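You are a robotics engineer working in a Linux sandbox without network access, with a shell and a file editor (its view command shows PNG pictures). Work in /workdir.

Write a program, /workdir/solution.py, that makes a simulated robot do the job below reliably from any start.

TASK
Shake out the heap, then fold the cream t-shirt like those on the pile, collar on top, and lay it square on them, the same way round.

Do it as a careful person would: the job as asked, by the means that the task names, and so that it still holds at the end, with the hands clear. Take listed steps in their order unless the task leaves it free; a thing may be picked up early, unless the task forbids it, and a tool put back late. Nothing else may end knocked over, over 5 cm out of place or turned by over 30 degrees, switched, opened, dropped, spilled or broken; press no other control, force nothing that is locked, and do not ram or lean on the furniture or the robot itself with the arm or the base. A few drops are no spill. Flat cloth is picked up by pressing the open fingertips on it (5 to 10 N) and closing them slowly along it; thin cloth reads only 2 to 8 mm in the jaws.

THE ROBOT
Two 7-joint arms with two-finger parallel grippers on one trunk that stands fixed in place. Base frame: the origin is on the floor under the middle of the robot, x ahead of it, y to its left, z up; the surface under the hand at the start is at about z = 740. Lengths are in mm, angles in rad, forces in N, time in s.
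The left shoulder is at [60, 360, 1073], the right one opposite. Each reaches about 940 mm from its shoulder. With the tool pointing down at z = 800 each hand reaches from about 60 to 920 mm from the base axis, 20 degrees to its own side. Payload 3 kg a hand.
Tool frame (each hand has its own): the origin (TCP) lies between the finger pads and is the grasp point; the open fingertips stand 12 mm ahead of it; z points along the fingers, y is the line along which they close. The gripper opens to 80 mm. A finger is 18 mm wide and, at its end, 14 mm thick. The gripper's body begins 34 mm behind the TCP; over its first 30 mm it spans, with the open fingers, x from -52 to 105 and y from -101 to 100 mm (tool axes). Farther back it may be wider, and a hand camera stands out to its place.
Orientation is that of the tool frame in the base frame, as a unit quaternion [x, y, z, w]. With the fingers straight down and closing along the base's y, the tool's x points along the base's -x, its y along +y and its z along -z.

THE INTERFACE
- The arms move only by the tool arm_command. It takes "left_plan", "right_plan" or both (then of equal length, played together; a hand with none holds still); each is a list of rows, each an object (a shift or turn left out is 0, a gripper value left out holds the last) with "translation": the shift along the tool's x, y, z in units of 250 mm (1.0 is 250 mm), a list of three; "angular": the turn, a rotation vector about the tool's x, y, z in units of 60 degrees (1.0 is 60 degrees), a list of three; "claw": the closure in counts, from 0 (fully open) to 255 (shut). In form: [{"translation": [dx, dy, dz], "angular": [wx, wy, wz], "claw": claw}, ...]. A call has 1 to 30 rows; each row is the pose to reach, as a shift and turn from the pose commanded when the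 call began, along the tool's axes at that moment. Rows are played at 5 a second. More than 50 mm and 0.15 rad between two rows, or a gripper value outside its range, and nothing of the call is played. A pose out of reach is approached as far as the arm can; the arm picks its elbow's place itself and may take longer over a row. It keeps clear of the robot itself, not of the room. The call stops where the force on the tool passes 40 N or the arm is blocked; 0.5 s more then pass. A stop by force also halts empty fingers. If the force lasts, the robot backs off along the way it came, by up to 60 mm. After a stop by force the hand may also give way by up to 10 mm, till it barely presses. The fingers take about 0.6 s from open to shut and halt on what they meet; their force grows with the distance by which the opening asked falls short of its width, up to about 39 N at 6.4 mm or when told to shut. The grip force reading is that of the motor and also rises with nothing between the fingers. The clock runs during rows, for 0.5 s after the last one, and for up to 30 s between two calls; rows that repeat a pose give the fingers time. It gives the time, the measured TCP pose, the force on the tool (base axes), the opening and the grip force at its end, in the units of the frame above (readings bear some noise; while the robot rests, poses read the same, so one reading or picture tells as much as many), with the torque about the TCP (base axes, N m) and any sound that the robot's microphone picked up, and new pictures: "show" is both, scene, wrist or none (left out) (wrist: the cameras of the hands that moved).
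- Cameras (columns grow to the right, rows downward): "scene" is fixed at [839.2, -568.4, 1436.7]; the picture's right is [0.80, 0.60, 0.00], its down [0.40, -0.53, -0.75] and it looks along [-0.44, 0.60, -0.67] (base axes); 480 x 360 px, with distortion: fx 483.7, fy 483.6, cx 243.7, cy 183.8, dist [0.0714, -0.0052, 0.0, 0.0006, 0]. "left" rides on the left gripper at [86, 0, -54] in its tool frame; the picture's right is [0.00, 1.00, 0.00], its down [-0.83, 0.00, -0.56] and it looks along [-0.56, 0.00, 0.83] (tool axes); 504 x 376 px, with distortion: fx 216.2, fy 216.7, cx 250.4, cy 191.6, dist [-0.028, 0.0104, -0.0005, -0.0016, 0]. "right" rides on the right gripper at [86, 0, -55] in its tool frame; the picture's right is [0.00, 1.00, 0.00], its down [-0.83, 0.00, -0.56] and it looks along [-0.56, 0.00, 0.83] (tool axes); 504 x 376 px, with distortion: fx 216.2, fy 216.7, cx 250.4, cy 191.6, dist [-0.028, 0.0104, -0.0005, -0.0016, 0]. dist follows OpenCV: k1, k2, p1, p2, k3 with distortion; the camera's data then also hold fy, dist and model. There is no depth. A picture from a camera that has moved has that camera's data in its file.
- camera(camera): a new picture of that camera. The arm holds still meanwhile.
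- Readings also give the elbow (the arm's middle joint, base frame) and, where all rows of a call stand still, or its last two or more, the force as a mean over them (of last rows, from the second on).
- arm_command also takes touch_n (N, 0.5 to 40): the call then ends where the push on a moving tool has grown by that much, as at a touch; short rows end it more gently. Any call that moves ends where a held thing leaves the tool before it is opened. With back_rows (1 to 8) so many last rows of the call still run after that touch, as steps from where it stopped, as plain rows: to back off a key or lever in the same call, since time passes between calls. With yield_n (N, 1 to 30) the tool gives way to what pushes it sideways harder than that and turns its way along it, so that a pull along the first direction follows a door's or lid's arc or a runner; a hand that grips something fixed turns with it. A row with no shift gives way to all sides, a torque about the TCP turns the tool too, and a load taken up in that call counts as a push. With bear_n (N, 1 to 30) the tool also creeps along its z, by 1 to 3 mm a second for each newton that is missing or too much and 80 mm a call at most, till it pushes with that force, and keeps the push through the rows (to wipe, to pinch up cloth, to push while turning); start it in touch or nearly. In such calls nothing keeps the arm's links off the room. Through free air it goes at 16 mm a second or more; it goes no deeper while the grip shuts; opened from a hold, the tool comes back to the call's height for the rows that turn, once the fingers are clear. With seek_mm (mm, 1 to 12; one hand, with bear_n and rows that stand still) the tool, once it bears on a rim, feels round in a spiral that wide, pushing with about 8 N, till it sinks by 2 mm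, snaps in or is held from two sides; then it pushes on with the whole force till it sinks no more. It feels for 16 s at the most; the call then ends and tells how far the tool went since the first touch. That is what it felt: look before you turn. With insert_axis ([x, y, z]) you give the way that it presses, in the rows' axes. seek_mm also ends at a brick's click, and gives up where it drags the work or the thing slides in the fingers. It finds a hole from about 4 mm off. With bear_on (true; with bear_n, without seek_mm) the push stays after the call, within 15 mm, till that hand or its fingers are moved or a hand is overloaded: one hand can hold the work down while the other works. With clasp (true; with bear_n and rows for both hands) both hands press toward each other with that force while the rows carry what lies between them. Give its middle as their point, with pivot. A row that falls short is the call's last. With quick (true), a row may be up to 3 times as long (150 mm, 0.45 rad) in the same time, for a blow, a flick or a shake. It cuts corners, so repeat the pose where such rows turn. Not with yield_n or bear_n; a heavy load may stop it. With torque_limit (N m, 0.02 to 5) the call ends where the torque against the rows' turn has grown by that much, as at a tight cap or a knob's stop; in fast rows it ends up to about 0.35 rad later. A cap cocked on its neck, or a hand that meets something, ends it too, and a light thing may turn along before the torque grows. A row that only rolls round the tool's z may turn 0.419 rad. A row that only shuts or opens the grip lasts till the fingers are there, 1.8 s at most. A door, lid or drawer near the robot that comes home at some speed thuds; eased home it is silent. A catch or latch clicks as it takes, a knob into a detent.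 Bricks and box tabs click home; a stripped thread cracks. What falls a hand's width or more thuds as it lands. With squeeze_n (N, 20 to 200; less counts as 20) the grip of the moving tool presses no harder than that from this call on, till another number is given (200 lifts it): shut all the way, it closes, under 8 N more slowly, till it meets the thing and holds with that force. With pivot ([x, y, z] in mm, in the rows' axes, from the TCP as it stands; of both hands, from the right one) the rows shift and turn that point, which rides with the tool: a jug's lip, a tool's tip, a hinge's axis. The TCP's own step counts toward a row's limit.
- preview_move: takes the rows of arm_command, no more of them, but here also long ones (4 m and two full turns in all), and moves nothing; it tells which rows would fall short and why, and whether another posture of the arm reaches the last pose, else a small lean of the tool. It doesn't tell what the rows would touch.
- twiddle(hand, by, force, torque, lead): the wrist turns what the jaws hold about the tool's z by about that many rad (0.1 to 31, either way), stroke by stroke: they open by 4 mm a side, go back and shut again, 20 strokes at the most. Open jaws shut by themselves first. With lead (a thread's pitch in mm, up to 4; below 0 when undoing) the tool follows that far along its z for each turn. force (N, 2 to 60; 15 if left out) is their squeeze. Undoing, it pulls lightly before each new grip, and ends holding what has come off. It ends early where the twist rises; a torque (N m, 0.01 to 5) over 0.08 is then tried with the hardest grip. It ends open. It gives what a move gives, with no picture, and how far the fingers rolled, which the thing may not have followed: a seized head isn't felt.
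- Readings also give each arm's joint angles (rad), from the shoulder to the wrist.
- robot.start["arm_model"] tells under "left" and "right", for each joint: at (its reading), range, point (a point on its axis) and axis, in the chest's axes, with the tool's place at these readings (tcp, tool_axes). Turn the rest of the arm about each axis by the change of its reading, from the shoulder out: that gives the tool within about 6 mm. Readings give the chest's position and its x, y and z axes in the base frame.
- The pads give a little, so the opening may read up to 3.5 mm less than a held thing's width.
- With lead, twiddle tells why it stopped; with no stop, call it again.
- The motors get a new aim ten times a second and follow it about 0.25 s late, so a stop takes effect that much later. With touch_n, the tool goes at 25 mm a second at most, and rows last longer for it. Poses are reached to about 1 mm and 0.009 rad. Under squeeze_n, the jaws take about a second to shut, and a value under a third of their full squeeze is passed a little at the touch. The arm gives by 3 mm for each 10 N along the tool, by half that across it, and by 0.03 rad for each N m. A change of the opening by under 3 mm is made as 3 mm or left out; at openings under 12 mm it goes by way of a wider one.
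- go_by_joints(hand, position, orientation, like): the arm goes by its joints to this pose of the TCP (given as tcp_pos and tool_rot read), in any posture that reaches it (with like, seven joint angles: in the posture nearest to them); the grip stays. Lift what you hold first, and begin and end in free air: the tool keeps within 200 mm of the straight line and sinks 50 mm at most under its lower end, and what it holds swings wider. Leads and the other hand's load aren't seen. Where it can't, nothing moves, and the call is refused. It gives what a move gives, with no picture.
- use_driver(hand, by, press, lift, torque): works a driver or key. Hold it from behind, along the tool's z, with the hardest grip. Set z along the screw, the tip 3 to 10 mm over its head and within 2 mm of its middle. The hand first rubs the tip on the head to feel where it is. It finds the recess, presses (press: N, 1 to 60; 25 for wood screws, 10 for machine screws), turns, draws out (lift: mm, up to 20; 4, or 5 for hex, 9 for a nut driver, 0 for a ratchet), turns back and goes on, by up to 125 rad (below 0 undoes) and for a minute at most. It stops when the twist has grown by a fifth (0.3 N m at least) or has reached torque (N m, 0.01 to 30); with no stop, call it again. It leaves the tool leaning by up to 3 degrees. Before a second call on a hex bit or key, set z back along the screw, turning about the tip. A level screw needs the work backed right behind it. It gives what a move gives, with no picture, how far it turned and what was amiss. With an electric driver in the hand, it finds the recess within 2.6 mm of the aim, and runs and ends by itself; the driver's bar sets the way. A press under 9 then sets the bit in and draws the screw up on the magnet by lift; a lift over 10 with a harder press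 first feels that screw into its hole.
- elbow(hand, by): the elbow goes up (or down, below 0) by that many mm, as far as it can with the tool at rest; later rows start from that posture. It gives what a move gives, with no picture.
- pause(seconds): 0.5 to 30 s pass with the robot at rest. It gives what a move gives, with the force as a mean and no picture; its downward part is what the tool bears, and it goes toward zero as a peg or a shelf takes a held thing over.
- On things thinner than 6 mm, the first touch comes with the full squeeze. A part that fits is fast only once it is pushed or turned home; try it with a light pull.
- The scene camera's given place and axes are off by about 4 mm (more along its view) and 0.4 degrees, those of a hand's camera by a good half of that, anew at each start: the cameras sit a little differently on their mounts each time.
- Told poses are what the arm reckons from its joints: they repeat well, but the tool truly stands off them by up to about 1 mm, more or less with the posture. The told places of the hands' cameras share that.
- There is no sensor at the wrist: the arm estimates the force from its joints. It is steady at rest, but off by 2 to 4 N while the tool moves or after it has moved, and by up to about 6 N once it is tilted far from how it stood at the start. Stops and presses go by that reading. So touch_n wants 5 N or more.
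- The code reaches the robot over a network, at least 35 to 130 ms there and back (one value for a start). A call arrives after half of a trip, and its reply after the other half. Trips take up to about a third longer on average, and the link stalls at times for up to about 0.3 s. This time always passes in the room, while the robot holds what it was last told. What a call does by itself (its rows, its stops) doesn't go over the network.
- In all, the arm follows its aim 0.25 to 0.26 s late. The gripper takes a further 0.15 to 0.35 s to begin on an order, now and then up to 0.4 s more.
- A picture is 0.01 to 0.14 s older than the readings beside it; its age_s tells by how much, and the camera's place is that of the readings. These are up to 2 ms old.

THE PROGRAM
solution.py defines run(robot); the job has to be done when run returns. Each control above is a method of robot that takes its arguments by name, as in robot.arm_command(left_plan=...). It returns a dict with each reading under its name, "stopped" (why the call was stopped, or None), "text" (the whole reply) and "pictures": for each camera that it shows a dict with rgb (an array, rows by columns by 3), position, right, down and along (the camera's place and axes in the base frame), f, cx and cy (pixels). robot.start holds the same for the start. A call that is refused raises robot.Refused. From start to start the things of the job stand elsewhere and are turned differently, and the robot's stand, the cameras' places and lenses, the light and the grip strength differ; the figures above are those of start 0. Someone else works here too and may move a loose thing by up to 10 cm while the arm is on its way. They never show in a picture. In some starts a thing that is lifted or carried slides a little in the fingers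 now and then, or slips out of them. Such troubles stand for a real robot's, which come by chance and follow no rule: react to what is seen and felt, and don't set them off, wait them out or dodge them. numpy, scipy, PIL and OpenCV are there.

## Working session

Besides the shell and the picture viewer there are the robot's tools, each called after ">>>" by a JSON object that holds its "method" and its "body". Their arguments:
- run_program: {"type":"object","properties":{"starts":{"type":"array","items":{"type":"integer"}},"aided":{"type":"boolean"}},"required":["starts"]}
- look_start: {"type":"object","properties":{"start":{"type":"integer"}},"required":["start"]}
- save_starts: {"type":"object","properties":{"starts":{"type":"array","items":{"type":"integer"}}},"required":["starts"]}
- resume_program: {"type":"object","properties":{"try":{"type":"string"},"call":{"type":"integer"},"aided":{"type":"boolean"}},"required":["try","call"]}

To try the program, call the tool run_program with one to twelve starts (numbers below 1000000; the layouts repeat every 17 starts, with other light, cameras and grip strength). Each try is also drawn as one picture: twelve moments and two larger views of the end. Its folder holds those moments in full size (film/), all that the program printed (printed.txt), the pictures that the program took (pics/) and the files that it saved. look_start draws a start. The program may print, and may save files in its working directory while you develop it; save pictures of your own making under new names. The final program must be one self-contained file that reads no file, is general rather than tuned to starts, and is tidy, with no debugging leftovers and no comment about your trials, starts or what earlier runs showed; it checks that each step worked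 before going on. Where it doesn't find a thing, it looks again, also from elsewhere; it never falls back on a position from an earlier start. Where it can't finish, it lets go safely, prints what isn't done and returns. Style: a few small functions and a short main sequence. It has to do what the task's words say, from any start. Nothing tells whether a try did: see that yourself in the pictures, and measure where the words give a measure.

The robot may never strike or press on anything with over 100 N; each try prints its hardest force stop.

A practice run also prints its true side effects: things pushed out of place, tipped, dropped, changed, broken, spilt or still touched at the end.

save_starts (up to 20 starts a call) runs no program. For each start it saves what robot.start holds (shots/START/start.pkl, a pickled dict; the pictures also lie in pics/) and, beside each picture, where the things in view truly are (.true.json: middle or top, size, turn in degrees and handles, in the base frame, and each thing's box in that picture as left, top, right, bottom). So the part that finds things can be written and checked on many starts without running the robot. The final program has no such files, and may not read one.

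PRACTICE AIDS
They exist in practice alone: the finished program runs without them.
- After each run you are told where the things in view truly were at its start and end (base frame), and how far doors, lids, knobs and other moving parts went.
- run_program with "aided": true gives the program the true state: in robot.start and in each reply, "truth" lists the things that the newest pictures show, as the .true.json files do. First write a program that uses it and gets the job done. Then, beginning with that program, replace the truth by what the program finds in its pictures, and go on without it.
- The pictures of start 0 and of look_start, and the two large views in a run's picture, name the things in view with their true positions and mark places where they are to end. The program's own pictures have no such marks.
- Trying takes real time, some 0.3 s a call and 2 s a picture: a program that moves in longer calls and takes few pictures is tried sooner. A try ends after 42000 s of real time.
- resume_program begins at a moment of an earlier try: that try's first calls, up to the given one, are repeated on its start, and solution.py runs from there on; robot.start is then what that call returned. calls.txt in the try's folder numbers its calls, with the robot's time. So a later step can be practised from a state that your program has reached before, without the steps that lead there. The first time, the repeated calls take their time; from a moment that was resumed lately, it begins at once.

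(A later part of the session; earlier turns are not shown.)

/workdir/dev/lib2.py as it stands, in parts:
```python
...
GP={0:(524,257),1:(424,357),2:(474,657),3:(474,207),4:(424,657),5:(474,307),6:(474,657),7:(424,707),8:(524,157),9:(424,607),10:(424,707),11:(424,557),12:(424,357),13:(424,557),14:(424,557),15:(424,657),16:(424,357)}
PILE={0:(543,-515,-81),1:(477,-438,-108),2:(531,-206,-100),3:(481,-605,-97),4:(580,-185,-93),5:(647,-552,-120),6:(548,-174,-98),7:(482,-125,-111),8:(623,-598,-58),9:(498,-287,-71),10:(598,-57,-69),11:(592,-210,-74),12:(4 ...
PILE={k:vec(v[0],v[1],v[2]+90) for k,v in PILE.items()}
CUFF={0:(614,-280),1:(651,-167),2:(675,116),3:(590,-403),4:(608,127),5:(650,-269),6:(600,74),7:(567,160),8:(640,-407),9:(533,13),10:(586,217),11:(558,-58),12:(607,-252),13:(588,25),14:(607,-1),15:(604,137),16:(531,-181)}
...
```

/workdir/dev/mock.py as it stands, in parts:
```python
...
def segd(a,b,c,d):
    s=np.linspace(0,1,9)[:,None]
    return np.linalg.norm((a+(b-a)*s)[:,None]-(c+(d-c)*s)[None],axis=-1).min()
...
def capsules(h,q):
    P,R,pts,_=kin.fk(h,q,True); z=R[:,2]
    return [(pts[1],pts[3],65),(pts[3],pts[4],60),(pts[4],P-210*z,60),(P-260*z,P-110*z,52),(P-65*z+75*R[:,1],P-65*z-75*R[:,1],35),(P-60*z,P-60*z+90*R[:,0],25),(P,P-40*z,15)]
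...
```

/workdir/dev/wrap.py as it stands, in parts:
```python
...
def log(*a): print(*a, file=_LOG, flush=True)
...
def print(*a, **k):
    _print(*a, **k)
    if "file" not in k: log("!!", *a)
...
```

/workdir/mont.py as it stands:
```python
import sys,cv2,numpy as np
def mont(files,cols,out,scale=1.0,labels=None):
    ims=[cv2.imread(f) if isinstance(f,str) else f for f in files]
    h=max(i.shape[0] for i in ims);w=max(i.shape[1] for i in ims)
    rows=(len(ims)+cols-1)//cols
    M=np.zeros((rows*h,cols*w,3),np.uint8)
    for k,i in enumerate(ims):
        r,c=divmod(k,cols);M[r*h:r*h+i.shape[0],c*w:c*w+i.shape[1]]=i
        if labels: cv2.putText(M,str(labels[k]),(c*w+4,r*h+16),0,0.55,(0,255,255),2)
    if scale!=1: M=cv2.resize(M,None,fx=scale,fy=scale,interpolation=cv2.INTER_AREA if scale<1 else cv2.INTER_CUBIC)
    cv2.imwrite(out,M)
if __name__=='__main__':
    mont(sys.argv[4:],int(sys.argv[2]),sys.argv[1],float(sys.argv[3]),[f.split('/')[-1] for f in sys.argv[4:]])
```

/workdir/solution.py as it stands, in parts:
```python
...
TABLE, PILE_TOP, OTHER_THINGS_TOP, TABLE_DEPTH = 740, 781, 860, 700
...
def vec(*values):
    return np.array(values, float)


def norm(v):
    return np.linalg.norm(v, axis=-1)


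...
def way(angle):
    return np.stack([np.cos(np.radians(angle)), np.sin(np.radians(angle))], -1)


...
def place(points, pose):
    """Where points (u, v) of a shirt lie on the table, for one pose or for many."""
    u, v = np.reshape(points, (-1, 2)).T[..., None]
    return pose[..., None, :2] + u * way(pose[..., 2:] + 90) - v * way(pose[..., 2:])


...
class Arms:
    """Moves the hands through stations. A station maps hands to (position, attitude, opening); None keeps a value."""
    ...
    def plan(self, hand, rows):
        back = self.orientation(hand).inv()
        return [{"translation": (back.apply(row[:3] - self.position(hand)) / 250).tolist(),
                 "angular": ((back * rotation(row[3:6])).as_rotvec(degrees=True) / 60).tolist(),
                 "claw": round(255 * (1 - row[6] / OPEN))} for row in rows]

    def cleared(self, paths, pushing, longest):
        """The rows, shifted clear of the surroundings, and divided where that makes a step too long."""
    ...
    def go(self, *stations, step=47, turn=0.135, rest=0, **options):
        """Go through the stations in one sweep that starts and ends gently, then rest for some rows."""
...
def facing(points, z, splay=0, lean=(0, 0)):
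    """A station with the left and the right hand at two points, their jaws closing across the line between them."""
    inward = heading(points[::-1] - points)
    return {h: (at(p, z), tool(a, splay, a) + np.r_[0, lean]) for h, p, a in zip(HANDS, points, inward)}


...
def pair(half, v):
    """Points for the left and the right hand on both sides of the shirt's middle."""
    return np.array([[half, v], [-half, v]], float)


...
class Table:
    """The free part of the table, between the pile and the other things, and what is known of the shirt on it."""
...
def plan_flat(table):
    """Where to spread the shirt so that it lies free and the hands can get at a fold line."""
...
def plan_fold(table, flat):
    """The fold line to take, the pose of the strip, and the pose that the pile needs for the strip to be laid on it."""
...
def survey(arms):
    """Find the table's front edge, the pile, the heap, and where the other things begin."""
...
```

```bash
cd /workdir; cat dev/kin.py; cat dev/lib2.py; cat dev/mock.py | head -120
```

```text
import pickle,numpy as np,sys
sys.path.insert(0,'/workdir/dev')
import os; _c=os.getcwd(); os.chdir('/tmp')
from base import *
os.chdir(_c)
from scipy.optimize import least_squares
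ST=pickle.load(open('/workdir/shots/0/start.pkl','rb'))
CH=np.array([0,0,1073.])
def rod(a,t):
    K=np.array([[0,-a[2],a[1]],[a[2],0,-a[0]],[-a[1],a[0],0]]); return np.eye(3)+np.sin(t)*K+(1-np.cos(t))*K@K
def fk(h,q,full=False):
    m=ST['arm_model'][h]; R=np.eye(3); t=np.zeros(3); pts=[];axs=[]
    for i in range(7):
        a=np.array(m['axis'][i]); a/=np.linalg.norm(a); p=np.array(m['point'][i])
        pts.append(R@p+t+CH); axs.append(R@a)
        r=rod(a,q[i]-m['at'][i]); t=R@(p-r@p)+t; R=R@r
    P=R@np.array(m['tcp'])+t+CH; Rt=R@np.array(m['tool_axes']).T
    return (P,Rt,np.array(pts),np.array(axs)) if full else (P,Rt)
def ik(h,p,r,q0=None,n=80):
    r=rotation(r); m=ST['arm_model'][h]; lo,hi=np.array(m['range']).T
    qn=np.array([0,0,0,2.0,0,1.2,0.0])
    q=np.array(qn if q0 is None else q0,float)
    for i in range(n):
        P,R,pts,axs=fk(h,q,True)
        e=np.r_[(np.array(p)-P)/300,Rot.from_matrix(r.as_matrix()@R.T).as_rotvec()]
        J=np.vstack([np.cross(axs,P-pts).T/300,axs.T])
        free=np.ones(7)
        for _ in range(2):
            Jf=J*free
            d=Jf.T@np.linalg.solve(Jf@Jf.T+0.003*np.eye(6),e)
            free=free*~(((q<=lo+1e-6)&(d<0))|((q>=hi-1e-6)&(d>0)))
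        d*=min(1,0.3/(np.abs(d).max()+1e-9))
        q=np.clip(q+d,lo,hi)
        if np.abs(e).max()<1e-3: break
    return q,np.linalg.norm(e[:3])*300,np.linalg.norm(e[3:])
import sys,time,os,glob,json; sys.path.insert(0,'/workdir/dev'); sys.path.insert(0,'/workdir')
from vis import load, grid as gridlines
from mont import mont
for _f in sorted(glob.glob('/workdir/src/[0-9]_*.py')): exec(compile(open(_f).read(),_f,'exec'))
def cell(p): return np.moveaxis((np.asarray(p,float)[...,:2]-GRID[0,0])/CELL,-1,0)
def rgbtop(pic,z=744):
    im=cv2.remap(pic['rgb'],project(pic,np.dstack([GRID,np.full(GRID.shape[:2],z)])),None,cv2.INTER_CUBIC)
    return np.clip(im[...,::-1]*(200/np.percentile(im,98)),0,255).astype(np.uint8).copy()
def dots(im,P,col,r=1):
    for p in np.reshape(P,(-1,2)): cv2.circle(im,tuple(int(round(v)) for v in cell(p)[::-1]),r,col,-1)
def crop(im,x0,x1,y0,y1,s=1):
    a,b=np.maximum(cell([x0,y0]).astype(int),0),cell([x1,y1]).astype(int); im=im[a[0]:b[0],a[1]:b[1]]
    return cv2.resize(im,None,fx=s,fy=s,interpolation=cv2.INTER_CUBIC)
GP={0:(524,257),1:(424,357),2:(474,657),3:(474,207),4:(424,657),5:(474,307),6:(474,657),7:(424,707),8:(524,157),9:(424,607),10:(424,707),11:(424,557),12:(424,357),13:(424,557),14:(424,557),15:(424,657),16:(424,357)}
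PILE={0:(543,-515,-81),1:(477,-438,-108),2:(531,-206,-100),3:(481,-605,-97),4:(580,-185,-93),5:(647,-552,-120),6:(548,-174,-98),7:(482,-125,-111),8:(623,-598,-58),9:(498,-287,-71),10:(598,-57,-69),11:(592,-210,-74),12:(491,-555,-112),13:(419,-190,-108),14:(544,-327,-78),15:(552,-162,-105),16:(498,-436,-104)}
PILE={k:vec(v[0],v[1],v[2]+90) for k,v in PILE.items()}
CUFF={0:(614,-280),1:(651,-167),2:(675,116),3:(590,-403),4:(608,127),5:(650,-269),6:(600,74),7:(567,160),8:(640,-407),9:(533,13),10:(586,217),11:(558,-58),12:(607,-252),13:(588,25),14:(607,-1),15:(604,137),16:(531,-181)}
def pics(d): return sorted(glob.glob(d+'/pics/*.png'))
import re,ast
def shots(d):
    """(call, camera, file, truth, label of the move before) for each picture of a run"""
    F=[f for f in pics(d) if not os.path.basename(f).startswith('000')]; out=[]; last=''; hist=[]
    for l in open(d+'/log.txt'):
        w=l.split()
        if len(w)>2 and w[1]=='pic':
            m=re.search(r'\[\[.*?\], [\d.]+\]',l); f=F[len(out)]; assert w[2] in f,(l,f)
            out.append(dict(call=int(w[0]),cam=w[2],file=f,truth=np.array(ast.literal_eval(m.group(0))[:5]) if m else None,hist=hist[-6:]))
        elif len(w)>2 and w[1].startswith('[') and w[0].isdigit() and 'unwind' not in w[2]: hist=hist+[w[2]]
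    return out
def looks(d):
    S=shots(d); return [(a,b) for a,b in zip(S,S[1:]) if a['cam']=='left' and b['cam']=='right' and b['call']==a['call']+1]
def both(a,b,z=744):
    A,B=load(a['file']),load(b['file']); ia,ib=rgbtop(A,z),rgbtop(B,z); sa,sb=top_view(A,z)[1],top_view(B,z)[1]
    wa=sa/(1+(norm(GRID-A['position'][:2])/200)**8); wb=sb/(1+(norm(GRID-B['position'][:2])/200)**8)
    return ((ia*wa[...,None]+ib*wb[...,None])/(wa+wb+1e-12)[...,None]).astype(np.uint8),A,B
def mark(im,T):
    if T is not None:
        for k,p in enumerate(T): cv2.putText(im,'0123N'[k],tuple(int(v) for v in cell(p)[::-1]+[-4,4]),0,0.45,(0,0,255),1)
"""Kinematic stand-in for the robot: checks row limits, reach, joint limits and clearances."""
import pickle,json,numpy as np,sys
sys.path.insert(0,'/workdir/dev')
from scipy.spatial.transform import Rotation as Rot
import kin
def segd(a,b,c,d):
    s=np.linspace(0,1,9)[:,None]
    return np.linalg.norm((a+(b-a)*s)[:,None]-(c+(d-c)*s)[None],axis=-1).min()
def track(h,q,p,R,n=25):
    m=kin.ST['arm_model'][h]; lo,hi=np.array(m['range']).T
    for i in range(n):
        P,Rr,pts,axs=kin.fk(h,q,True)
        e=np.r_[(p-P)/300,Rot.from_matrix(R@Rr.T).as_rotvec()]
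        J=np.vstack([np.cross(axs,P-pts).T/300,axs.T]); free=np.ones(7)
        for _ in range(2):
            Jf=J*free; Jp=Jf.T@np.linalg.inv(Jf@Jf.T+0.001*np.eye(6)); d=Jp@e
            if i<2:
                g=np.zeros(7); g[:3]=np.cross(axs[:3],pts[3]-pts[0])[:,2]/330*0.15; g+=-0.5*(np.clip(q-(hi-.4),0,None)-np.clip(lo+.4-q,0,None))
                d+=(np.eye(7)-Jp@Jf)@g*free
            free=free*~(((q<=lo+1e-6)&(d<0))|((q>=hi-1e-6)&(d>0)))
        d*=min(1,0.2/(np.abs(d).max()+1e-9)); q=np.clip(q+d,lo,hi)
        if i>2 and np.abs(e).max()<1e-3: break
    return q
BODY=np.array([[x,y,z] for x,w in((-52,100),(35,100),(105,30)) for y in(-w,w) for z in(-34,-64)])
def capsules(h,q):
    P,R,pts,_=kin.fk(h,q,True); z=R[:,2]
    return [(pts[1],pts[3],65),(pts[3],pts[4],60),(pts[4],P-210*z,60),(P-260*z,P-110*z,52),(P-65*z+75*R[:,1],P-65*z-75*R[:,1],35),(P-60*z,P-60*z+90*R[:,0],25),(P,P-40*z,15)]
class Mock:
    class Refused(Exception): pass
    mock=True
    def __init__(s,n,verbose=True):
        s.start=pickle.load(open(f'/workdir/shots/{n}/start.pkl','rb')); s.n=n
        s.start['truth']=json.load(open(f'/workdir/shots/{n}/pics/000_right.true.json'))['things']
        s.q={h:np.array(s.start[h+'_joint angles']) for h in('left','right')}; s.t=0; s.w={'left':80,'right':80}; s.calls=0; s.notes=[]; s.label=''
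    def reply(s,stopped=None):
        r={'clock':s.t,'stopped':stopped,'text':'','pictures':{}}
        for h in s.q:
            P,R=kin.fk(h,s.q[h]); r.update({h+'_tcp_pos':P,h+'_tool_rot':Rot.from_matrix(R).as_quat(),h+'_width':s.w[h],h+'_finger_force':20,h+'_contact_force':[0,0,0],h+'_joint angles':s.q[h]})
        return r
    def camera(s,camera):
        s.calls+=1; r=s.reply(); r['pictures']={camera:None}; return r
    def go_by_joints(s,hand,position,orientation,like):
        s.calls+=1; s.t+=2; s.q[hand]=track(hand,np.array(like),np.array(position),Rot.from_quat(orientation).as_matrix(),60); return s.reply()
    def pause(s,seconds): s.t+=seconds; return s.reply()
    def arm_command(s,left_plan=None,right_plan=None,quick=False,**o):
        s.calls+=1
        plans={h:p for h,p in(('left',left_plan),('right',right_plan)) if p}
        assert len({len(p) for p in plans.values()})==1
        base={h:kin.fk(h,s.q[h]) for h in plans}; prev={h:(np.zeros(3),Rot.identity()) for h in plans}; bad={}
        def note(k,v,txt):
            if k not in bad or v>bad[k][0]: bad[k]=(v,txt)
        for i in range(len(next(iter(plans.values())))):
            for h,p in plans.items():
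                d=np.array(p[i].get('translation',[0,0,0]))*250; a=Rot.from_rotvec(np.array(p[i].get('angular',[0,0,0]))*np.pi/3); k=3 if quick else 1
                assert np.linalg.norm(d-prev[h][0])<=50*k and (prev[h][1].inv()*a).magnitude()<=0.15*k,('step',s.calls,i,np.linalg.norm(d-prev[h][0]),(prev[h][1].inv()*a).magnitude())
                prev[h]=(d,a); P=base[h][0]+base[h][1]@d; R=base[h][1]@a.as_matrix()
                q0=s.q[h]; s.q[h]=q=track(h,q0,P,R); Pp,Rr,pts,_=kin.fk(h,q,True)
                if 'claw' in p[i]: s.w[h]=max(4,80*(1-p[i]['claw']/255))
                e=np.linalg.norm(P-Pp); ea=Rot.from_matrix(R@Rr.T).magnitude()
                if e>3 or ea>.02: note('short'+h,e,f'{h} SHORT {e:.0f}mm {ea:.2f} at {P.round()} q={q.round(2)}')
                r=np.linalg.norm(pts[4]-pts[0])
                if r>708: note('str'+h,r,f'{h} stretched {r:.0f} at {P.round()}')
                lo,hi=np.array(kin.ST['arm_model'][h]['range']).T; mg=np.minimum(q-lo,hi-q); mg[3]=hi[3]-q[3]
                if mg.min()<0.07: note('lim'+h,-mg.min(),f'{h} joint{mg.argmin()+1} margin {mg.min():.2f} at {P.round()} q={q.round(2)}')
                z=(P+BODY@R.T)[:,2].min(); bx=max((P+BODY@R.T)[:,0].max(),(P-210*R[:,2])[0]+60)-getattr(s,'front',999)
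                if bx>702: note('back'+h,bx,f'{h} BACK {bx:.0f} at {P.round()}')
                if z<748: note('low'+h,-z,f'{h} body z {z:.0f} at {P.round()}')
            gap=min(segd(a,b,c,d)-r1-r2 for a,b,r1 in capsules('left',s.q['left']) for c,d,r2 in capsules('right',s.q['right']))
            if gap<(0 if 'pile' in s.label or 'release' in s.label or 'pictures' in s.label else 25): note('gap',-gap,f'arms gap {gap:.0f} at L{kin.fk("left",s.q["left"])[0].round()} R{kin.fk("right",s.q["right"])[0].round()}')
            s.t+=0.2
        s.t+=0.6
        for v,txt in bad.values(): s.notes.append(f'  start {s.n} call {s.calls} t={s.t:.0f} {s.label}: {txt}')
        return s.reply()
if __name__=='__main__':
    import runpy,os
    os.makedirs('/tmp/mock',exist_ok=True); f=os.path.abspath(sys.argv[1]); os.chdir('/tmp/mock')
    for n in map(int,sys.argv[2:]):
        m=Mock(n)
        try: runpy.run_path(f)['run'](m)
        except AssertionError as e: print('FAILED',m.label,e)
        print(f'start {n}: {m.t:.0f}s {m.calls} calls'); 
        if m.notes: print('\n'.join(m.notes))
```

```bash
cd /workdir; cat > dev/x2.py <<'EOF'

CASES = [(vec(493.5, -290.3, 17.4), np.array([[535, 90], [496, -49.]])), (vec(543.7, -329.3, 11.3), np.array([[522, 43], [497, -94.]])),
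         (vec(648, -301, 30.5), np.array([[547, 79], [576, -68.]]))]
def _run(robot):
    arms = Arms(robot); table = arms.table = survey(arms)
    pile, grips = min(CASES, key=lambda c: norm(c[0][:2] - table.pile[:2]) if table.pile[1] > -450 else -c[0][2])
    half = norm(grips[0] - grips[1]) / 2 + 2
    def held(v, height, lean=0, splay=8, half=half):
        return {h: (*s, 7) for h, s in facing(place(pair(half, v), pile), PILE_TOP + height, splay, lean * way(pile[2])).items()}
    def tell(tag):
        log(tag, arms.reading["text"][:1500])
    arms.go({h: (*s, 7) for h, s in facing(grips, 900, 8).items()})
    arms.go(facing(grips, PILE_TOP + 285, 8), held(-135, 285), rest=2); tell("TOP")
    class Peek(Exception): pass
    def preview(*stations):
        real = arms.play
        def fake(paths, **o):
            paths = arms.cleared(paths, False, 49.5)
            r = robot.r.preview_move(**{h + "_plan": arms.plan(h, paths[h]) for h in paths}); log("   PREVIEW", r["text"][:900], {k: v for k, v in r.items() if k not in ("text", "pictures") and k not in arms.reading})
        arms.play = fake
        try: arms.go(*stations, step=35)
        finally: arms.play = real
    for splay in (8, 12, 16):
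        log("splay", splay); preview(held(-135, 235, 0, splay), held(81, 52, 10, splay), held(99, 36, 15, splay))
    for splay in (8, 14):
        try: arms.go(held(-135, 235, 0, splay), held(81, 52, 10, splay), held(99, 36, 15, splay), step=35)
        except Setback as e: log("SETBACK", e)
        tell(f"END {splay}")
        arms.go(held(-135, 285), rest=2)
EOF
cat src/[0-9]_*.py dev/wrap.py dev/x2.py > solution.py; python3 -c "import ast;ast.parse(open('solution.py').read())"
```

```text
(no output)
```

>>> {"method": "run_program", "body": {"starts": [247,252,243], "aided": true}}

```text
start 247: the program ran to its end; ended at 24 s after 14 calls; force stops 0; side effects: none; picture: runs/028_start247/film.png
truly, at the start (base frame, mm): cream t-shirt middle [507.0, 130.0, 773.0], its own corners (two of the hem, then the upper outer ends) [[482.0, 85.0, 775.0], [472.0, 109.0, 741.0], [514.0, 170.0, 741.0], [533.0, 13.0, 751.0]], the middle of its top edge [570.0, 124.0, 742.0], 18% lying open; small green olive panel middle [424.0, 607.0, 800.0], turned -90.0 degrees; small blue lily panel middle [494.0, 635.0, 800.0], turned -90.0 degrees; small red jug panel middle [564.0, 663.0, 800.0], turned -90.0 degrees; folded cream t-shirt middle [498.0, -287.0, 771.0], turned -71.0 degrees; folded cream t-shirt middle [507.0, -275.0, 750.0], turned -73.0 degrees
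truly, at the end (base frame, mm): cream t-shirt middle [507.0, 130.0, 773.0], its own corners (two of the hem, then the upper outer ends) [[482.0, 85.0, 775.0], [472.0, 109.0, 741.0], [514.0, 170.0, 741.0], [533.0, 13.0, 751.0]], the middle of its top edge [570.0, 124.0, 742.0], 18% lying open; folded cream t-shirt middle [498.0, -287.0, 771.0], turned -71.0 degrees; folded cream t-shirt middle [507.0, -275.0, 750.0], turned -73.0 degrees

start 252: the program ran to its end; ended at 24 s after 14 calls; force stops 0; side effects: none; picture: runs/028_start252/film.png
truly, at the start (base frame, mm): cream t-shirt middle [547.0, 103.0, 773.0], its own corners (two of the hem, then the upper outer ends) [[536.0, 53.0, 775.0], [520.0, 72.0, 741.0], [541.0, 143.0, 741.0], [607.0, -1.0, 751.0]], the middle of its top edge [608.0, 117.0, 742.0], 17% lying open; small green olive panel middle [424.0, 557.0, 800.0], turned -90.0 degrees; small blue lily panel middle [494.0, 585.0, 800.0], turned -90.0 degrees; small red jug panel middle [564.0, 613.0, 800.0], turned -90.0 degrees
truly, at the end (base frame, mm): cream t-shirt middle [547.0, 103.0, 773.0], its own corners (two of the hem, then the upper outer ends) [[536.0, 53.0, 775.0], [520.0, 72.0, 741.0], [541.0, 143.0, 741.0], [607.0, -1.0, 751.0]], the middle of its top edge [608.0, 117.0, 742.0], 17% lying open; folded cream t-shirt middle [545.0, -327.0, 771.0], turned -78.0 degrees; folded cream t-shirt middle [555.0, -315.0, 750.0], turned -80.0 degrees

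start 243: the program ran to its end; ended at 28 s after 14 calls; force stops 0; side effects: none; picture: runs/028_start243/film.png
truly, at the start (base frame, mm): cream t-shirt middle [598.0, -161.0, 773.0], its own corners (two of the hem, then the upper outer ends) [[583.0, -211.0, 775.0], [569.0, -191.0, 741.0], [595.0, -121.0, 741.0], [650.0, -269.0, 751.0]], the middle of its top edge [660.0, -152.0, 742.0], 18% lying open; small green olive panel middle [474.0, 307.0, 800.0], turned -90.0 degrees; folded cream t-shirt middle [647.0, -552.0, 771.0], turned -120.0 degrees; brass finial nut middle [384.0, 310.0, 754.0], turned 90.0 degrees; folded cream t-shirt middle [657.0, -549.0, 750.0], turned -123.0 degrees; small blue lily panel middle [544.0, 335.0, 800.0], turned -90.0 degrees; brass finial nut middle [384.0, 375.0, 754.0], turned 90.0 degrees; small red jug panel middle [614.0, 363.0, 800.0], turned -90.0 degrees
truly, at the end (base frame, mm): cream t-shirt middle [598.0, -161.0, 773.0], its own corners (two of the hem, then the upper outer ends) [[583.0, -211.0, 775.0], [569.0, -191.0, 741.0], [595.0, -121.0, 741.0], [650.0, -269.0, 751.0]], the middle of its top edge [660.0, -152.0, 742.0], 18% lying open; folded cream t-shirt middle [647.0, -552.0, 771.0], turned -120.0 degrees; folded cream t-shirt middle [657.0, -549.0, 750.0], turned -123.0 degrees
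```

```bash
cd /workdir; for s in 247 252 243; do echo == $s; sed -n '/TOP/,$p' runs/028_start$s/log.txt | grep -v "_contact_force\|_moment\|finger_force\|chest\|_width" | cut -c1-700; done
```

```text
== 247
TOP clock: 11.9
left_tcp_pos: [599.2, -179.0, 1066.1]
left_tool_rot: [0.59, 0.804, -0.036, 0.057]
left_mean force: [-1.29, 1.69, 1.18]
left_joint angles: [0.648, 0.66, 0.19, 1.164, -0.068, 1.204, -0.456]
left_elbow: [255.9, 191.8, 1273.1]
right_tcp_pos: [644.6, -320.1, 1067.0]
right_tool_rot: [0.804, -0.59, -0.057, -0.043]
right_mean force: [0.83, -2.0, 1.31]
right_joint angles: [0.23, 0.141, -0.211, 1.897, 0.182, 1.15, -1.932]
right_elbow: [184.8, -348.0, 1375.1]
left joints allow a turn about the tool's z of: [3.316, -2.618]
right joints allow a turn about the tool's z of: [4.014, -1.745]
splay 8
   PREVIEW left hand would fall short: row 8, 9, 10, 11, 12 (row 8: the arm would meet the other arm; short by 26.0 mm and 0.017 rad; another posture of the arm reaches the last pose) {'left hand would fall short': 'row 8, 9, 10, 11, 12 (row 8: the arm would meet the other arm; short by 26.0 mm and 0.017 rad; another posture of the arm reaches the last pose)'}
splay 12
   PREVIEW every row is in reach {'every row is in reach': ''}
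splay 16
   PREVIEW every row is in reach {'every row is in reach': ''}
8 [15] _run l [489, -215, 917] w8.1 g0 f2 r [515, -362, 901] w8.1 g0 f2 
SETBACK a move ended early: out of reach
END 8 clock: 15.1
left_tcp_pos: [488.8, -214.8, 917.4]
left_tool_rot: [0.59, 0.803, -0.006, 0.087]
left_joint angles: [0.799, 0.609, 0.159, 1.655, -0.195, 0.724, -0.208]
left_elbow: [222.9, 173.9, 1286.2]
left hand out of reach, approached as far as the arm can: row 8 (row 8: the arm would meet the other arm; short by 26.0 mm and 0.017 rad)
right_tcp_pos: [514.6, -361.8, 900.9]
right_tool_rot: [0.804, -0.589, -0.023, -0.083]
right_joint angles: [0.265, 0.014, -0.286, 2.576, 0.34, 0.518, -2.194]
right_elbow: [147.1, -360.9, 1388.0]
left joints allow a turn about the tool's z of: [3.84, -2.793]
right joints allow a turn about the tool's z of: [4.189, -1.396]
9 [18] _run l [601, -180, 1065] w8.1 g0 f1 r [644, -321, 1066] w8.1 g0 f2 
10 [21] _run l [378, -249, 817] w8.1 g0 f2 r [421, -391, 818] w8.1 g0 f2 
END 14 clock: 20.9
left_tcp_pos: [377.7, -249.4, 817.0]
left_tool_rot: [0.583, 0.793, 0.034, 0.173]
left_joint angles: [1.213, 0.693, -0.127, 1.847, -0.412, 0.354, 0.227]
left_elbow: [163.0, 115.9, 1264.0]
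right_tcp_pos: [420.8, -391.3, 818.0]
right_tool_rot: [0.793, -0.583, -0.022, -0.176]
right_joint angles: [0.134, 0.098, -0.18, 2.768, 1.258, 0.353, -3.131]
right_elbow: [172.0, -360.1, 1380.0]
left joints allow a turn about the tool's z of: [4.189, -2.793]
right joints allow a turn about the tool's z of: [5.236, -0.524]
11 [24] _run l [599, -178, 1066] w8.1 g0 f4 r [644, -320, 1066] w8.1 g0 f3 
== 252
TOP clock: 12.1
left_tcp_pos: [662.2, -232.8, 1066.3]
left_tool_rot: [0.62, 0.754, -0.056, 0.208]
left_mean force: [-0.21, -2.35, 0.19]
left_joint angles: [0.679, 0.819, 0.148, 0.998, -0.035, 0.902, -0.604]
left_elbow: [275.0, 170.1, 1228.7]
right_tcp_pos: [689.5, -372.9, 1066.5]
right_tool_rot: [0.769, -0.636, -0.055, -0.042]
right_mean force: [-1.25, -0.18, 0.31]
right_joint angles: [0.244, 0.288, -0.339, 1.709, 0.241, 1.213, -1.934]
right_elbow: [225.9, -347.0, 1353.8]
left joints allow a turn about the tool's z of: [3.316, -2.793]
right joints allow a turn about the tool's z of: [4.363, -1.745]
splay 8
   PREVIEW left hand would fall short: row 9, 10, 11, 12 (row 9: the arm would meet the other arm; short by 18.0 mm and 0.017 rad; another posture of the arm reaches the last pose) {'left hand would fall short': 'row 9, 10, 11, 12 (row 9: the arm would meet the other arm; short by 18.0 mm and 0.017 rad; another posture of the arm reaches the last pose)'}
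splay 12
   PREVIEW every row is in reach {'every row is in reach': ''}
splay 16
   PREVIEW every row is in reach {'every row is in reach': ''}
8 [15] _run l [517, -263, 891] w8.0 g0 f1 r [532, -406, 880] w8.0 g0 f1 
SETBACK a move ended early: out of reach
END 8 clock: 15.1
left_tcp_pos: [517.4, -262.8, 890.6]
left_tool_rot: [0.628, 0.767, -0.003, 0.133]
left_joint angles: [0.916, 0.782, 0.037, 1.45, -0.14, 0.654, -0.333]
left_elbow: [229.0, 135.0, 1239.2]
left hand out of reach, approached as far as the arm can: row 9 (row 9: the arm would meet the other arm; short by 18.0 mm and 0.017 rad)
right_tcp_pos: [532.5, -405.8, 880.3]
right_tool_rot: [0.771, -0.629, -0.01, -0.094]
right_joint angles: [0.187, 0.117, -0.284, 2.522, 0.463, 0.461, -2.279]
right_elbow: [177.9, -360.9, 1378.0]
left joints allow a turn about the tool's z of: [0.698, -2.094]
right joints allow a turn about the tool's z of: [0.0, -1.396]
9 [18] _run l [662, -232, 1066] w8.0 g0 f2 r [691, -373, 1065] w8.0 g0 f1 
10 [21] _run l [433, -279, 817] w8.0 g0 f1 r [459, -419, 817] w8.0 g0 f2 
END 14 clock: 20.9
left_tcp_pos: [433.3, -279.1, 816.6]
left_tool_rot: [0.624, 0.761, 0.024, 0.175]
left_joint angles: [1.157, 0.817, -0.124, 1.637, -0.229, 0.394, -0.091]
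left_elbow: [184.0, 101.9, 1230.1]
right_tcp_pos: [459.4, -419.1, 817.1]
right_tool_rot: [0.761, -0.624, -0.012, -0.177]
right_joint angles: [0.047, 0.176, -0.159, 2.656, 1.218, 0.361, -3.04]
right_elbow: [195.9, -367.0, 1369.9]
left joints allow a turn about the tool's z of: [4.014, -2.793]
right joints allow a turn about the tool's z of: [5.061, -0.524]
11 [24] _run l [661, -232, 1067] w8.0 g0 f2 r [690, -374, 1066] w8.0 g0 f1 
== 243
TOP clock: 13.1
left_tcp_pos: [724.6, -166.2, 1066.3]
left_tool_rot: [0.483, 0.847, -0.055, 0.214]
left_mean force: [-1.16, 0.56, -1.45]
left_joint angles: [0.771, 0.824, -0.19, 0.998, 0.236, 0.892, -0.473]
left_elbow: [277.0, 171.1, 1227.9]
right_tcp_pos: [803.3, -299.8, 1065.7]
right_tool_rot: [0.866, -0.495, -0.047, -0.046]
right_mean force: [-0.62, 0.69, -0.02]
right_joint angles: [-0.101, 0.738, 0.257, 1.011, -0.044, 1.436, -2.004]
right_elbow: [331.9, -367.0, 1253.0]
left joints allow a turn about the tool's z of: [3.316, -2.618]
right joints allow a turn about the tool's z of: [4.189, -1.745]
splay 8
   PREVIEW left hand would fall short: row 11 (row 11: the arm would meet the other arm; short by 20.0 mm and 0.017 rad; another posture of the arm reaches the last pose) {'left hand would fall short': 'row 11 (row 11: the arm would meet the other arm; short by 20.0 mm and 0.017 rad; another posture of the arm reaches the last pose)'}
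splay 12
   PREVIEW every row is in reach {'every row is in reach': ''}
splay 16
   PREVIEW every row is in reach {'every row is in reach': ''}
8 [18] _run l [558, -265, 850] w8.3 g0 f3 r [622, -405, 837] w8.3 g0 f2 
SETBACK a move ended early: out of reach
END 8 clock: 17.6
left_tcp_pos: [557.6, -264.7, 850.5]
left_tool_rot: [0.495, 0.861, 0.029, 0.112]
left_joint angles: [1.103, 1.004, -0.278, 1.175, 0.117, 0.805, -0.143]
left_elbow: [219.1, 94.1, 1176.0]
left hand out of reach, approached as far as the arm can: row 11 (row 11: the arm would meet the other arm; short by 20.0 mm and 0.017 rad)
right_tcp_pos: [622.1, -404.7, 837.1]
right_tool_rot: [0.863, -0.494, -0.016, -0.106]
right_joint angles: [-0.82, 0.532, 0.679, 2.203, -0.243, 0.485, -2.107]
right_elbow: [245.1, -482.1, 1312.9]
left joints allow a turn about the tool's z of: [3.84, -2.443]
right joints allow a turn about the tool's z of: [1.396, -2.094]
9 [21] _run l [724, -167, 1066] w8.3 g0 f2 r [804, -300, 1067] w8.3 g0 f2 
10 [25] _run l [523, -285, 819] w8.3 g0 f2 r [601, -418, 818] w8.3 g0 f1 
END 14 clock: 24.6
left_tcp_pos: [523.4, -285.3, 818.9]
left_tool_rot: [0.489, 0.854, 0.05, 0.169]
left_joint angles: [1.248, 1.031, -0.375, 1.279, 0.093, 0.623, -0.021]
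left_elbow: [187.1, 75.1, 1169.0]
right_tcp_pos: [601.2, -418.1, 818.1]
right_tool_rot: [0.854, -0.49, -0.041, -0.172]
right_joint angles: [-1.0, 0.613, 0.785, 2.258, -0.148, 0.436, -2.278]
right_elbow: [233.0, -521.9, 1298.2]
left joints allow a turn about the tool's z of: [4.014, -2.443]
right joints allow a turn about the tool's z of: [5.061, -1.92]
11 [28] _run l [725, -165, 1066] w8.3 g0 f3 r [802, -298, 1065] w8.3 g0 f2 
```

```bash
cd /workdir; cat > /tmp/cal.py <<'EOF'
import sys; sys.path.insert(0,'/workdir/dev')
import numpy as np, kin, mock
C={'247 stop':([0.799,0.609,0.159,1.655,-0.195,0.724,-0.208],[0.265,0.014,-0.286,2.576,0.34,0.518,-2.194]),
'252 stop':([0.916,0.782,0.037,1.45,-0.14,0.654,-0.333],[0.187,0.117,-0.284,2.522,0.463,0.461,-2.279]),
'243 stop':([1.103,1.004,-0.278,1.175,0.117,0.805,-0.143],[-0.82,0.532,0.679,2.203,-0.243,0.485,-2.107]),
'247 top':([0.648,0.66,0.19,1.164,-0.068,1.204,-0.456],[0.23,0.141,-0.211,1.897,0.182,1.15,-1.932]),
'247 end':([1.213,0.693,-0.127,1.847,-0.412,0.354,0.227],[0.134,0.098,-0.18,2.768,1.258,0.353,-3.131]),
'252 end':([1.157,0.817,-0.124,1.637,-0.229,0.394,-0.091],[0.047,0.176,-0.159,2.656,1.218,0.361,-3.04]),
'243 end':([1.248,1.031,-0.375,1.279,0.093,0.623,-0.021],[-1.0,0.613,0.785,2.258,-0.148,0.436,-2.278])}
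for k,(l,r) in C.items():
    L,R=mock.capsules('left',np.array(l)),mock.capsules('right',np.array(r))
    G=np.array([[mock.segd(a,b,c,d)-r1-r2 for c,d,r2 in R] for a,b,r1 in L])
    i=np.argsort(G.ravel())[:4]
    pl,pr=kin.fk('left',np.array(l),True)[2],kin.fk('right',np.array(r),True)[2]
    print(k,[(np.unravel_index(j,G.shape),round(G.ravel()[j])) for j in i].__repr__().replace('np.int64',''), 'wrist',np.linalg.norm(pl[4]-pr[4]).round(), np.linalg.norm(pl[6]-pr[6]).round())
print(kin.ST['arm_model']['right']['range'])
EOF
python3 /tmp/cal.py; cat dev/world.py | head -120; cat dev/plans.py
```

```text
247 stop [(((2), (1)), 62), (((2), (2)), 62), (((3), (2)), 67), (((3), (1)), 67)] wrist 251.0 178.0
252 stop [(((2), (1)), 54), (((2), (2)), 54), (((3), (2)), 59), (((3), (1)), 59)] wrist 242.0 177.0
243 stop [(((2), (1)), 75), (((2), (2)), 75), (((3), (2)), 80), (((3), (1)), 80)] wrist 268.0 185.0
247 top [(((2), (2)), 71), (((2), (1)), 72), (((3), (3)), 74), (((3), (2)), 78)] wrist 256.0 176.0
247 end [(((2), (1)), 44), (((2), (2)), 44), (((3), (2)), 50), (((3), (1)), 50)] wrist 250.0 196.0
252 end [(((2), (1)), 39), (((2), (2)), 39), (((3), (2)), 46), (((3), (1)), 46)] wrist 246.0 192.0
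243 end [(((2), (1)), 87), (((2), (2)), 87), (((3), (2)), 91), (((3), (1)), 91)] wrist 289.0 202.0
[[-2.86234, 2.86234], [-1.72788, 1.72788], [-2.86234, 2.86234], [0.10472, 3.03687], [-2.86234, 2.86234], [-0.57596, 3.12414], [-3.64774, 2.07694]]
"""Mock robot with a toy world that is drawn into the hand cameras. usage: world.py solution.py starts..."""
import sys,os,inspect,runpy,pickle,traceback
sys.path.insert(0,'/workdir/dev')
import mock,kin
exec(open('/workdir/dev/lib2.py').read())
HALF=np.vstack([NECK_TO_SLEEVE,[[175,185],[173,491]]]); SHIRT=np.vstack([HALF,(HALF*[-1,1])[::-1]])
def pose_from(a,b,A,B):
    ang=heading(B-A)-heading(np.diff(place([a,b],vec(0,0,0)),axis=0)[0]); p=vec(0,0,ang); p[:2]=(A+B)/2-place([a,b],p).mean(0); return p
class World(mock.Mock):
    def __init__(s,n):
        super().__init__(n); k=n%17; s.front=GP[k][0]-189; s.left=GP[k][1]-35; s.pile=PILE[k].copy(); s.tip=vec(*CUFF[k])+[12,0]
        s.heap=s.tip+[-20,135]; s.shapes=[s.heap+85*way(np.arange(0,360,20.)),s.tip+np.array([[-15,0],[15,0],[10,90],[-25,90]])]; s.print=None; s.packet=False; s.base={h:s.start['pictures'][h] for h in HANDS}
        s.rel={}
        for h in HANDS:
            R=Rotation.from_quat(s.start[h+'_tool_rot']).inv(); b=s.base[h]
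            s.rel[h]={k:R.apply(np.array(b[k])-(np.array(s.start[h+'_tcp_pos']) if k=='position' else 0)) for k in('position','right','down','along')}
    def stack(s): return [f.function for f in inspect.stack(0)]
    def arm_command(s,**kw):
        st=s.stack(); s.label='/'.join(f for f in st[1:6][::-1] if f not in('play','go','arm_command','<module>','run','wrapped','call'))
        r=super().arm_command(**kw); L,R=(r[h+'_tcp_pos'][:2] for h in HANDS)
        for h in HANDS:
            P,Rr,pts,_=kin.fk(h,s.q[h],True); B=P+mock.BODY@Rr.T
            if h=='right' and min(pts[3][1]-70,B[:,1].min())<s.left-1245+40: s.notes.append(f'  start {s.n} {s.label}: WALL elbow {pts[3].round()}')
            if ((B[:,1]>s.left-5)&(B[:,2]<870)).any(): s.notes.append(f'  start {s.n} {s.label}: CLUTTER {P.round()}')
        if 'shake_by_tip' in st and r['left_tcp_pos'][2]<1080 and s.w['left']<10 and 'take_tips' not in st:
            d=way(-60.); s.shapes=[place([[0,0],[70,70],[70,400],[-70,400],[-70,70]],np.r_[L+230*d,-60])]; s.print=None
        if 'release' in st and 'play' in st and 'go' not in st:
            s.print=None
            if 'put_down' in st: s.shapes=[s.shapes[0],R+np.array([[-15,62],[15,62],[50,-300],[-50,-300]])]
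            elif 'lay_stretched' in st and os.environ.get('DIAG') and 'open_by_sleeves' not in st: s.shapes=[place(np.array([p for p in SHIRT if tuple(p)!=(173,491)])*[-1,1],pose_from([-262,130],[160,460],L,R))]
            elif 'lay_stretched' in st: p=pose_from([250,130],[-250,130],L,R); s.shapes=[place([[265,115],[173,190],[173,491],[-173,491],[-173,190],[-265,115]],p)]; s.print=p
            elif 'spread' in st:
                f=[f for f in inspect.stack(0) if f.function=='spread'][0].frame.f_locals; p=f['plan']; s.shapes=[place(SHIRT,p)]; s.print=p
                if os.environ.get('TWICE') and not getattr(s,'once',0): s.once=1; s.shapes=[place(np.minimum(SHIRT,[999,440]),p)]
            elif 'fold_sides' in st:
                f=[f for f in inspect.stack(0) if f.function=='fold_sides'][0].frame.f_locals; p=f['plan']; s.shapes=[place(rectangle(192,0,486),p)]; s.print=p
            elif any(f.startswith('lay_') for f in st): s.shapes=[]
        if 'slide_pile' in st:
            f=[f for f in inspect.stack(0) if f.function=='slide_pile'][0].frame.f_locals; s.pile=pushed(f['table'].pile,f['target'])
        return r
    def camera(s,camera):
        r=super().camera(camera); P,R=kin.fk(camera,s.q[camera]); pic=dict(s.base[camera])
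        for k,v in s.rel[camera].items(): pic[k]=R@v+(P if k=='position' else 0)
        im=np.zeros((376,504,3),np.uint8); im[:]=(60,60,60)
        def poly(Q,z,col):
            Q=trace(np.vstack([Q,Q[:1]]),10); uv=project(pic,np.c_[Q,np.full(len(Q),z)]); uv=uv[uv[:,0]!=-99]
            if len(uv)>2: cv2.fillPoly(im,[(uv*16).astype(np.int32)],col,cv2.LINE_AA,4)
        def leaves(p,v,z):
            for u in(-45,0,45):
                for dv in(-25,0,25): poly(place([u*(1-dv/50)/1.5,v+dv],p)+7*way(np.arange(0,360,45.)),z,(110,112,75))
        im[:]=(120,112,98); poly(np.array([[-100,-900],[s.front,-900],[s.front,900],[-100,900]]),740,(60,60,60))
        poly(np.array([[160,0],[350,0],[350,130],[160,130]])+[s.front,s.left],740,(190,150,100))
        for Q in s.shapes: poly(Q,744,(190,174,143))
        if s.print is not None: leaves(s.print,160,744)
        poly(place(rectangle(202,-112,114),s.pile),781,(190,174,143)); leaves(s.pile,55,781)
        pic['rgb']=np.clip(im+np.random.default_rng(0).normal(0,1.5,im.shape),0,255).astype(np.uint8); r['pictures']={camera:pic}; return r
if __name__=='__main__':
    os.makedirs('/tmp/mock',exist_ok=True); f=os.path.abspath(sys.argv[1]); os.chdir('/tmp/mock')
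    for n in map(int,sys.argv[2:]):
        m=World(n)
        try: runpy.run_path(f)['run'](m)
        except Exception as e: print('FAILED',m.label); traceback.print_exc(limit=-3)
        print(f'start {n}: {m.t:.0f}s {m.calls} calls')
        if m.notes: print('\n'.join(dict.fromkeys(m.notes[:14])))
exec(open('/workdir/dev/lib2.py').read())
for k in range(17):
    t=Table(GP[k][0]-189,min(GP[k][1]-37,666),PILE[k].copy(),vec(*CUFF[k]))
    t0=time.time(); f=plan_flat(t); F,p,work=plan_fold(t,f); room=Table(t.front,t.left,work,t.shirt); c=plan_strip(t,F,room)[0]
    R=lambda P:[int(reach(h,q)) for h,q in zip(HANDS,P)]
    hem=place(pair(156,HEM_GRIP),f); top=place(pair(156,20),f); g=place(fold_grip(*F),f); e=place(fold_grip(*F),p); sp=place(pair(84,245),p)
    half=np.vstack([NECK_TO_SLEEVE[2:5], [[215, 110], [195, 210], [HALF_BODY, 350], [HALF_BODY, SHIRT_LENGTH]]])
    print(k,'flat',f.round().astype(int),'hem',R(hem),int(t.cramped(hem).max()),'top',R(top),'mg',int(t.margin(place(np.vstack([half,half*[-1,1]]),f)).min()),F,'pinch',R(g),int(t.cramped(g).max()),'| strip',p.round().astype(int),'end',R(e),int(t.cramped(e).max()),'spine',R(sp),int(room.cramped(sp).max()),'mg',int(room.margin(place(trace(rectangle(215,10,491),10),p)).min()),'cost',int(c),'over',int(overreach(work)),'%.1fs'%(time.time()-t0))
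```

```bash
cd /workdir; python3 - <<'EOF'
exec(open('/workdir/dev/lib2.py').read())
out=[]
for k in range(17):
    t=Table(GP[k][0]-189,min(GP[k][1]-37,666),PILE[k].copy(),vec(*CUFF[k]))
    f=plan_flat(t); F,p,work=plan_fold(t,f); out.append((k,p.round(1).tolist(),work.round(1).tolist()))
open('dev/x2.py','w').write('\nCASES = %r\n'%out + '''
def _run(robot):
    arms = Arms(robot)
    def preview(*stations, **k):
        real, out = arms.play, []
        def fake(paths, **o):
            paths = arms.cleared(paths, False, 49.5)
            t = robot.r.preview_move(**{h + "_plan": arms.plan(h, paths[h][:30]) for h in paths})["text"]
            out.append("." if "every row" in t else "M" if "other arm" in t else "x[" + t[:150] + "]")
        arms.play = fake
        try: arms.go(*stations, **k)
        finally: arms.play = real
        return out[0]
    for k, strip, pile in CASES[robot.start["part"]::3]:
        strip, pile = vec(*strip), vec(*pile)
        def held(v, height, lean, splay, half): return {h: (*s, 7) for h, s in facing(place(pair(half, v), pile), PILE_TOP + height, splay, lean * way(pile[2])).items()}
        def spine(z, splay, half): return {h: (*s, 7) for h, s in facing(place(pair(half, 245), strip), z, splay).items()}
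        try:
            arms.go(spine(1066, 14, 80), spine(930, 14, 80))
            log("L", k, "pinch", {s: "".join(preview(spine(850, s, h), spine(755, s, h)) for h in (60, 66, 72, 80)) for s in (0, 4, 8)})
            log("L", k, "carry", {s: "".join(preview(spine(1066, s, h), held(-135, 285, 0, s, h)) for h in (60, 66, 72, 80)) for s in (8, 12, 15)})
            arms.go(spine(1066, 14, 80), held(-135, 285, 0, 14, 80))
            log("L", k, "lay", {s: "".join(preview(held(-135, 235, 0, s, h), held(81, 52, 10, s, h), held(99, 36, 15, s, h), step=35) for h in (60, 66, 72, 80)) for s in (8, 12, 15, 18)})
        except Setback as e: log("L", k, "SETBACK", e, arms.reading["text"][:600])
_run0 = run
def run(robot):
    import os, re
    robot.start["part"] = {8: 0, 25: 1, 42: 2}.get(int(re.findall(r"start(\\d+)", os.getcwd() + " start8")[0]), 0)
    log(os.getcwd())
    _run0(robot)
''')
EOF
sed -i 's/CASES\[robot.start\["part"\]::3\]/CASES/' dev/x2.py
cat src/[0-9]_*.py dev/wrap.py dev/x2.py > solution.py; python3 -c "import ast;ast.parse(open('solution.py').read())"
```

```text
(no output)
```

>>> {"method": "run_program", "body": {"starts": [8], "aided": true}}

```text
start 8: the program ran to its end; ended at 147 s after 714 calls; force stops 0; side effects: none; picture: runs/029_start8/film.png
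truly, at the start (base frame, mm): cream t-shirt middle [591.0, -298.0, 773.0], its own corners (two of the hem, then the upper outer ends) [[575.0, -347.0, 775.0], [561.0, -327.0, 741.0], [589.0, -257.0, 741.0], [640.0, -407.0, 751.0]], the middle of its top edge [654.0, -291.0, 742.0], 17% lying open; small green olive panel middle [524.0, 157.0, 800.0], turned -90.0 degrees; small blue lily panel middle [594.0, 185.0, 800.0], turned -90.0 degrees; brass finial nut middle [434.0, 160.0, 754.0], turned 90.0 degrees; folded cream t-shirt middle [623.0, -598.0, 771.0], turned -58.0 degrees; folded cream t-shirt middle [628.0, -589.0, 750.0], turned -61.0 degrees; small red jug panel middle [664.0, 213.0, 800.0], turned -90.0 degrees; brass finial nut middle [434.0, 225.0, 754.0], turned 90.0 degrees
truly, at the end (base frame, mm): cream t-shirt middle [591.0, -298.0, 773.0], its own corners (two of the hem, then the upper outer ends) [[575.0, -347.0, 775.0], [561.0, -327.0, 741.0], [589.0, -257.0, 741.0], [640.0, -407.0, 751.0]], the middle of its top edge [654.0, -291.0, 742.0], 17% lying open; folded cream t-shirt middle [623.0, -598.0, 771.0], turned -58.0 degrees; folded cream t-shirt middle [628.0, -589.0, 750.0], turned -61.0 degrees
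```

```bash
cd /workdir; grep "^L " runs/029_start8/log.txt | cut -c1-330
```

```text
L 0 pinch {0: '....', 4: '....', 8: '....'}
L 0 carry {8: '....', 12: '....', 15: '....'}
L 0 lay {8: 'MM..', 12: '....', 15: '....', 18: '....'}
L 1 pinch {0: '....', 4: '....', 8: '....'}
L 1 carry {8: '....', 12: '....', 15: '....'}
L 1 lay {8: 'MMM.', 12: 'M...', 15: '....', 18: '....'}
L 2 pinch {0: '....', 4: '....', 8: '....'}
L 2 carry {8: '....', 12: '....', 15: '....'}
L 2 lay {8: '....', 12: 'M...', 15: '....', 18: '....'}
L 3 pinch {0: '....', 4: '....', 8: '....'}
L 3 carry {8: '....', 12: '....', 15: '....'}
L 3 lay {8: '....', 12: '....', 15: '....', 18: '....'}
L 4 pinch {0: '....', 4: '....', 8: '....'}
L 4 carry {8: '....', 12: '....', 15: '....'}
L 4 lay {8: '....', 12: 'M...', 15: '....', 18: '....'}
L 5 pinch {0: '....', 4: '....', 8: '....'}
L 5 carry {8: '....', 12: '....', 15: '....'}
L 5 lay {8: 'MMM.', 12: 'M...', 15: '....', 18: '....'}
L 6 pinch {0: '....', 4: '....', 8: '....'}
L 6 carry {8: '....', 12: '....', 15: '....'}
L 6 lay {8: '....', 12: '....', 15: '....', 18: '....'}
L 7 pinch {0: '....', 4: '....', 8: '....'}
L 7 carry {8: '....', 12: '....', 15: '....'}
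L 7 lay {8: '....', 12: '....', 15: '....', 18: '....'}
L 8 pinch {0: '....', 4: 'M...', 8: '....'}
L 8 carry {8: '....', 12: '....', 15: '....'}
L 8 lay {8: '....', 12: '....', 15: '....', 18: '....'}
L 9 pinch {0: '....', 4: '....', 8: '....'}
L 9 carry {8: 'M...', 12: '....', 15: '....'}
L 9 lay {8: 'MMM.', 12: 'M...', 15: '....', 18: '....'}
L 10 pinch {0: '....', 4: '....', 8: '....'}
L 10 carry {8: '....', 12: '....', 15: '....'}
L 10 lay {8: 'MM..', 12: '....', 15: '....', 18: '....'}
L 11 pinch {0: '....', 4: '....', 8: '....'}
L 11 carry {8: '....', 12: '....', 15: '....'}
L 11 lay {8: 'MMM.', 12: 'M...', 15: '....', 18: '....'}
L 12 pinch {0: '....', 4: '....', 8: '....'}
L 12 carry {8: '....', 12: '....', 15: '....'}
L 12 lay {8: 'M.M.', 12: '....', 15: '....', 18: '....'}
L 13 pinch {0: '....', 4: '....', 8: '....'}
L 13 carry {8: '....', 12: '....', 15: '....'}
L 13 lay {8: '....', 12: '....', 15: '....', 18: '....'}
L 14 pinch {0: '....', 4: '....', 8: '....'}
L 14 carry {8: '....', 12: '....', 15: '....'}
L 14 lay {8: 'MMM.', 12: 'M...', 15: '....', 18: '....'}
L 15 pinch {0: '....', 4: '....', 8: '....'}
L 15 carry {8: '....', 12: '....', 15: '....'}
L 15 lay {8: '....', 12: '....', 15: '....', 18: '....'}
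L 16 pinch {0: '....', 4: '....', 8: '....'}
L 16 carry {8: '....', 12: '....', 15: '....'}
L 16 lay {8: 'MMM.', 12: 'M...', 15: '....', 18: '....'}
```

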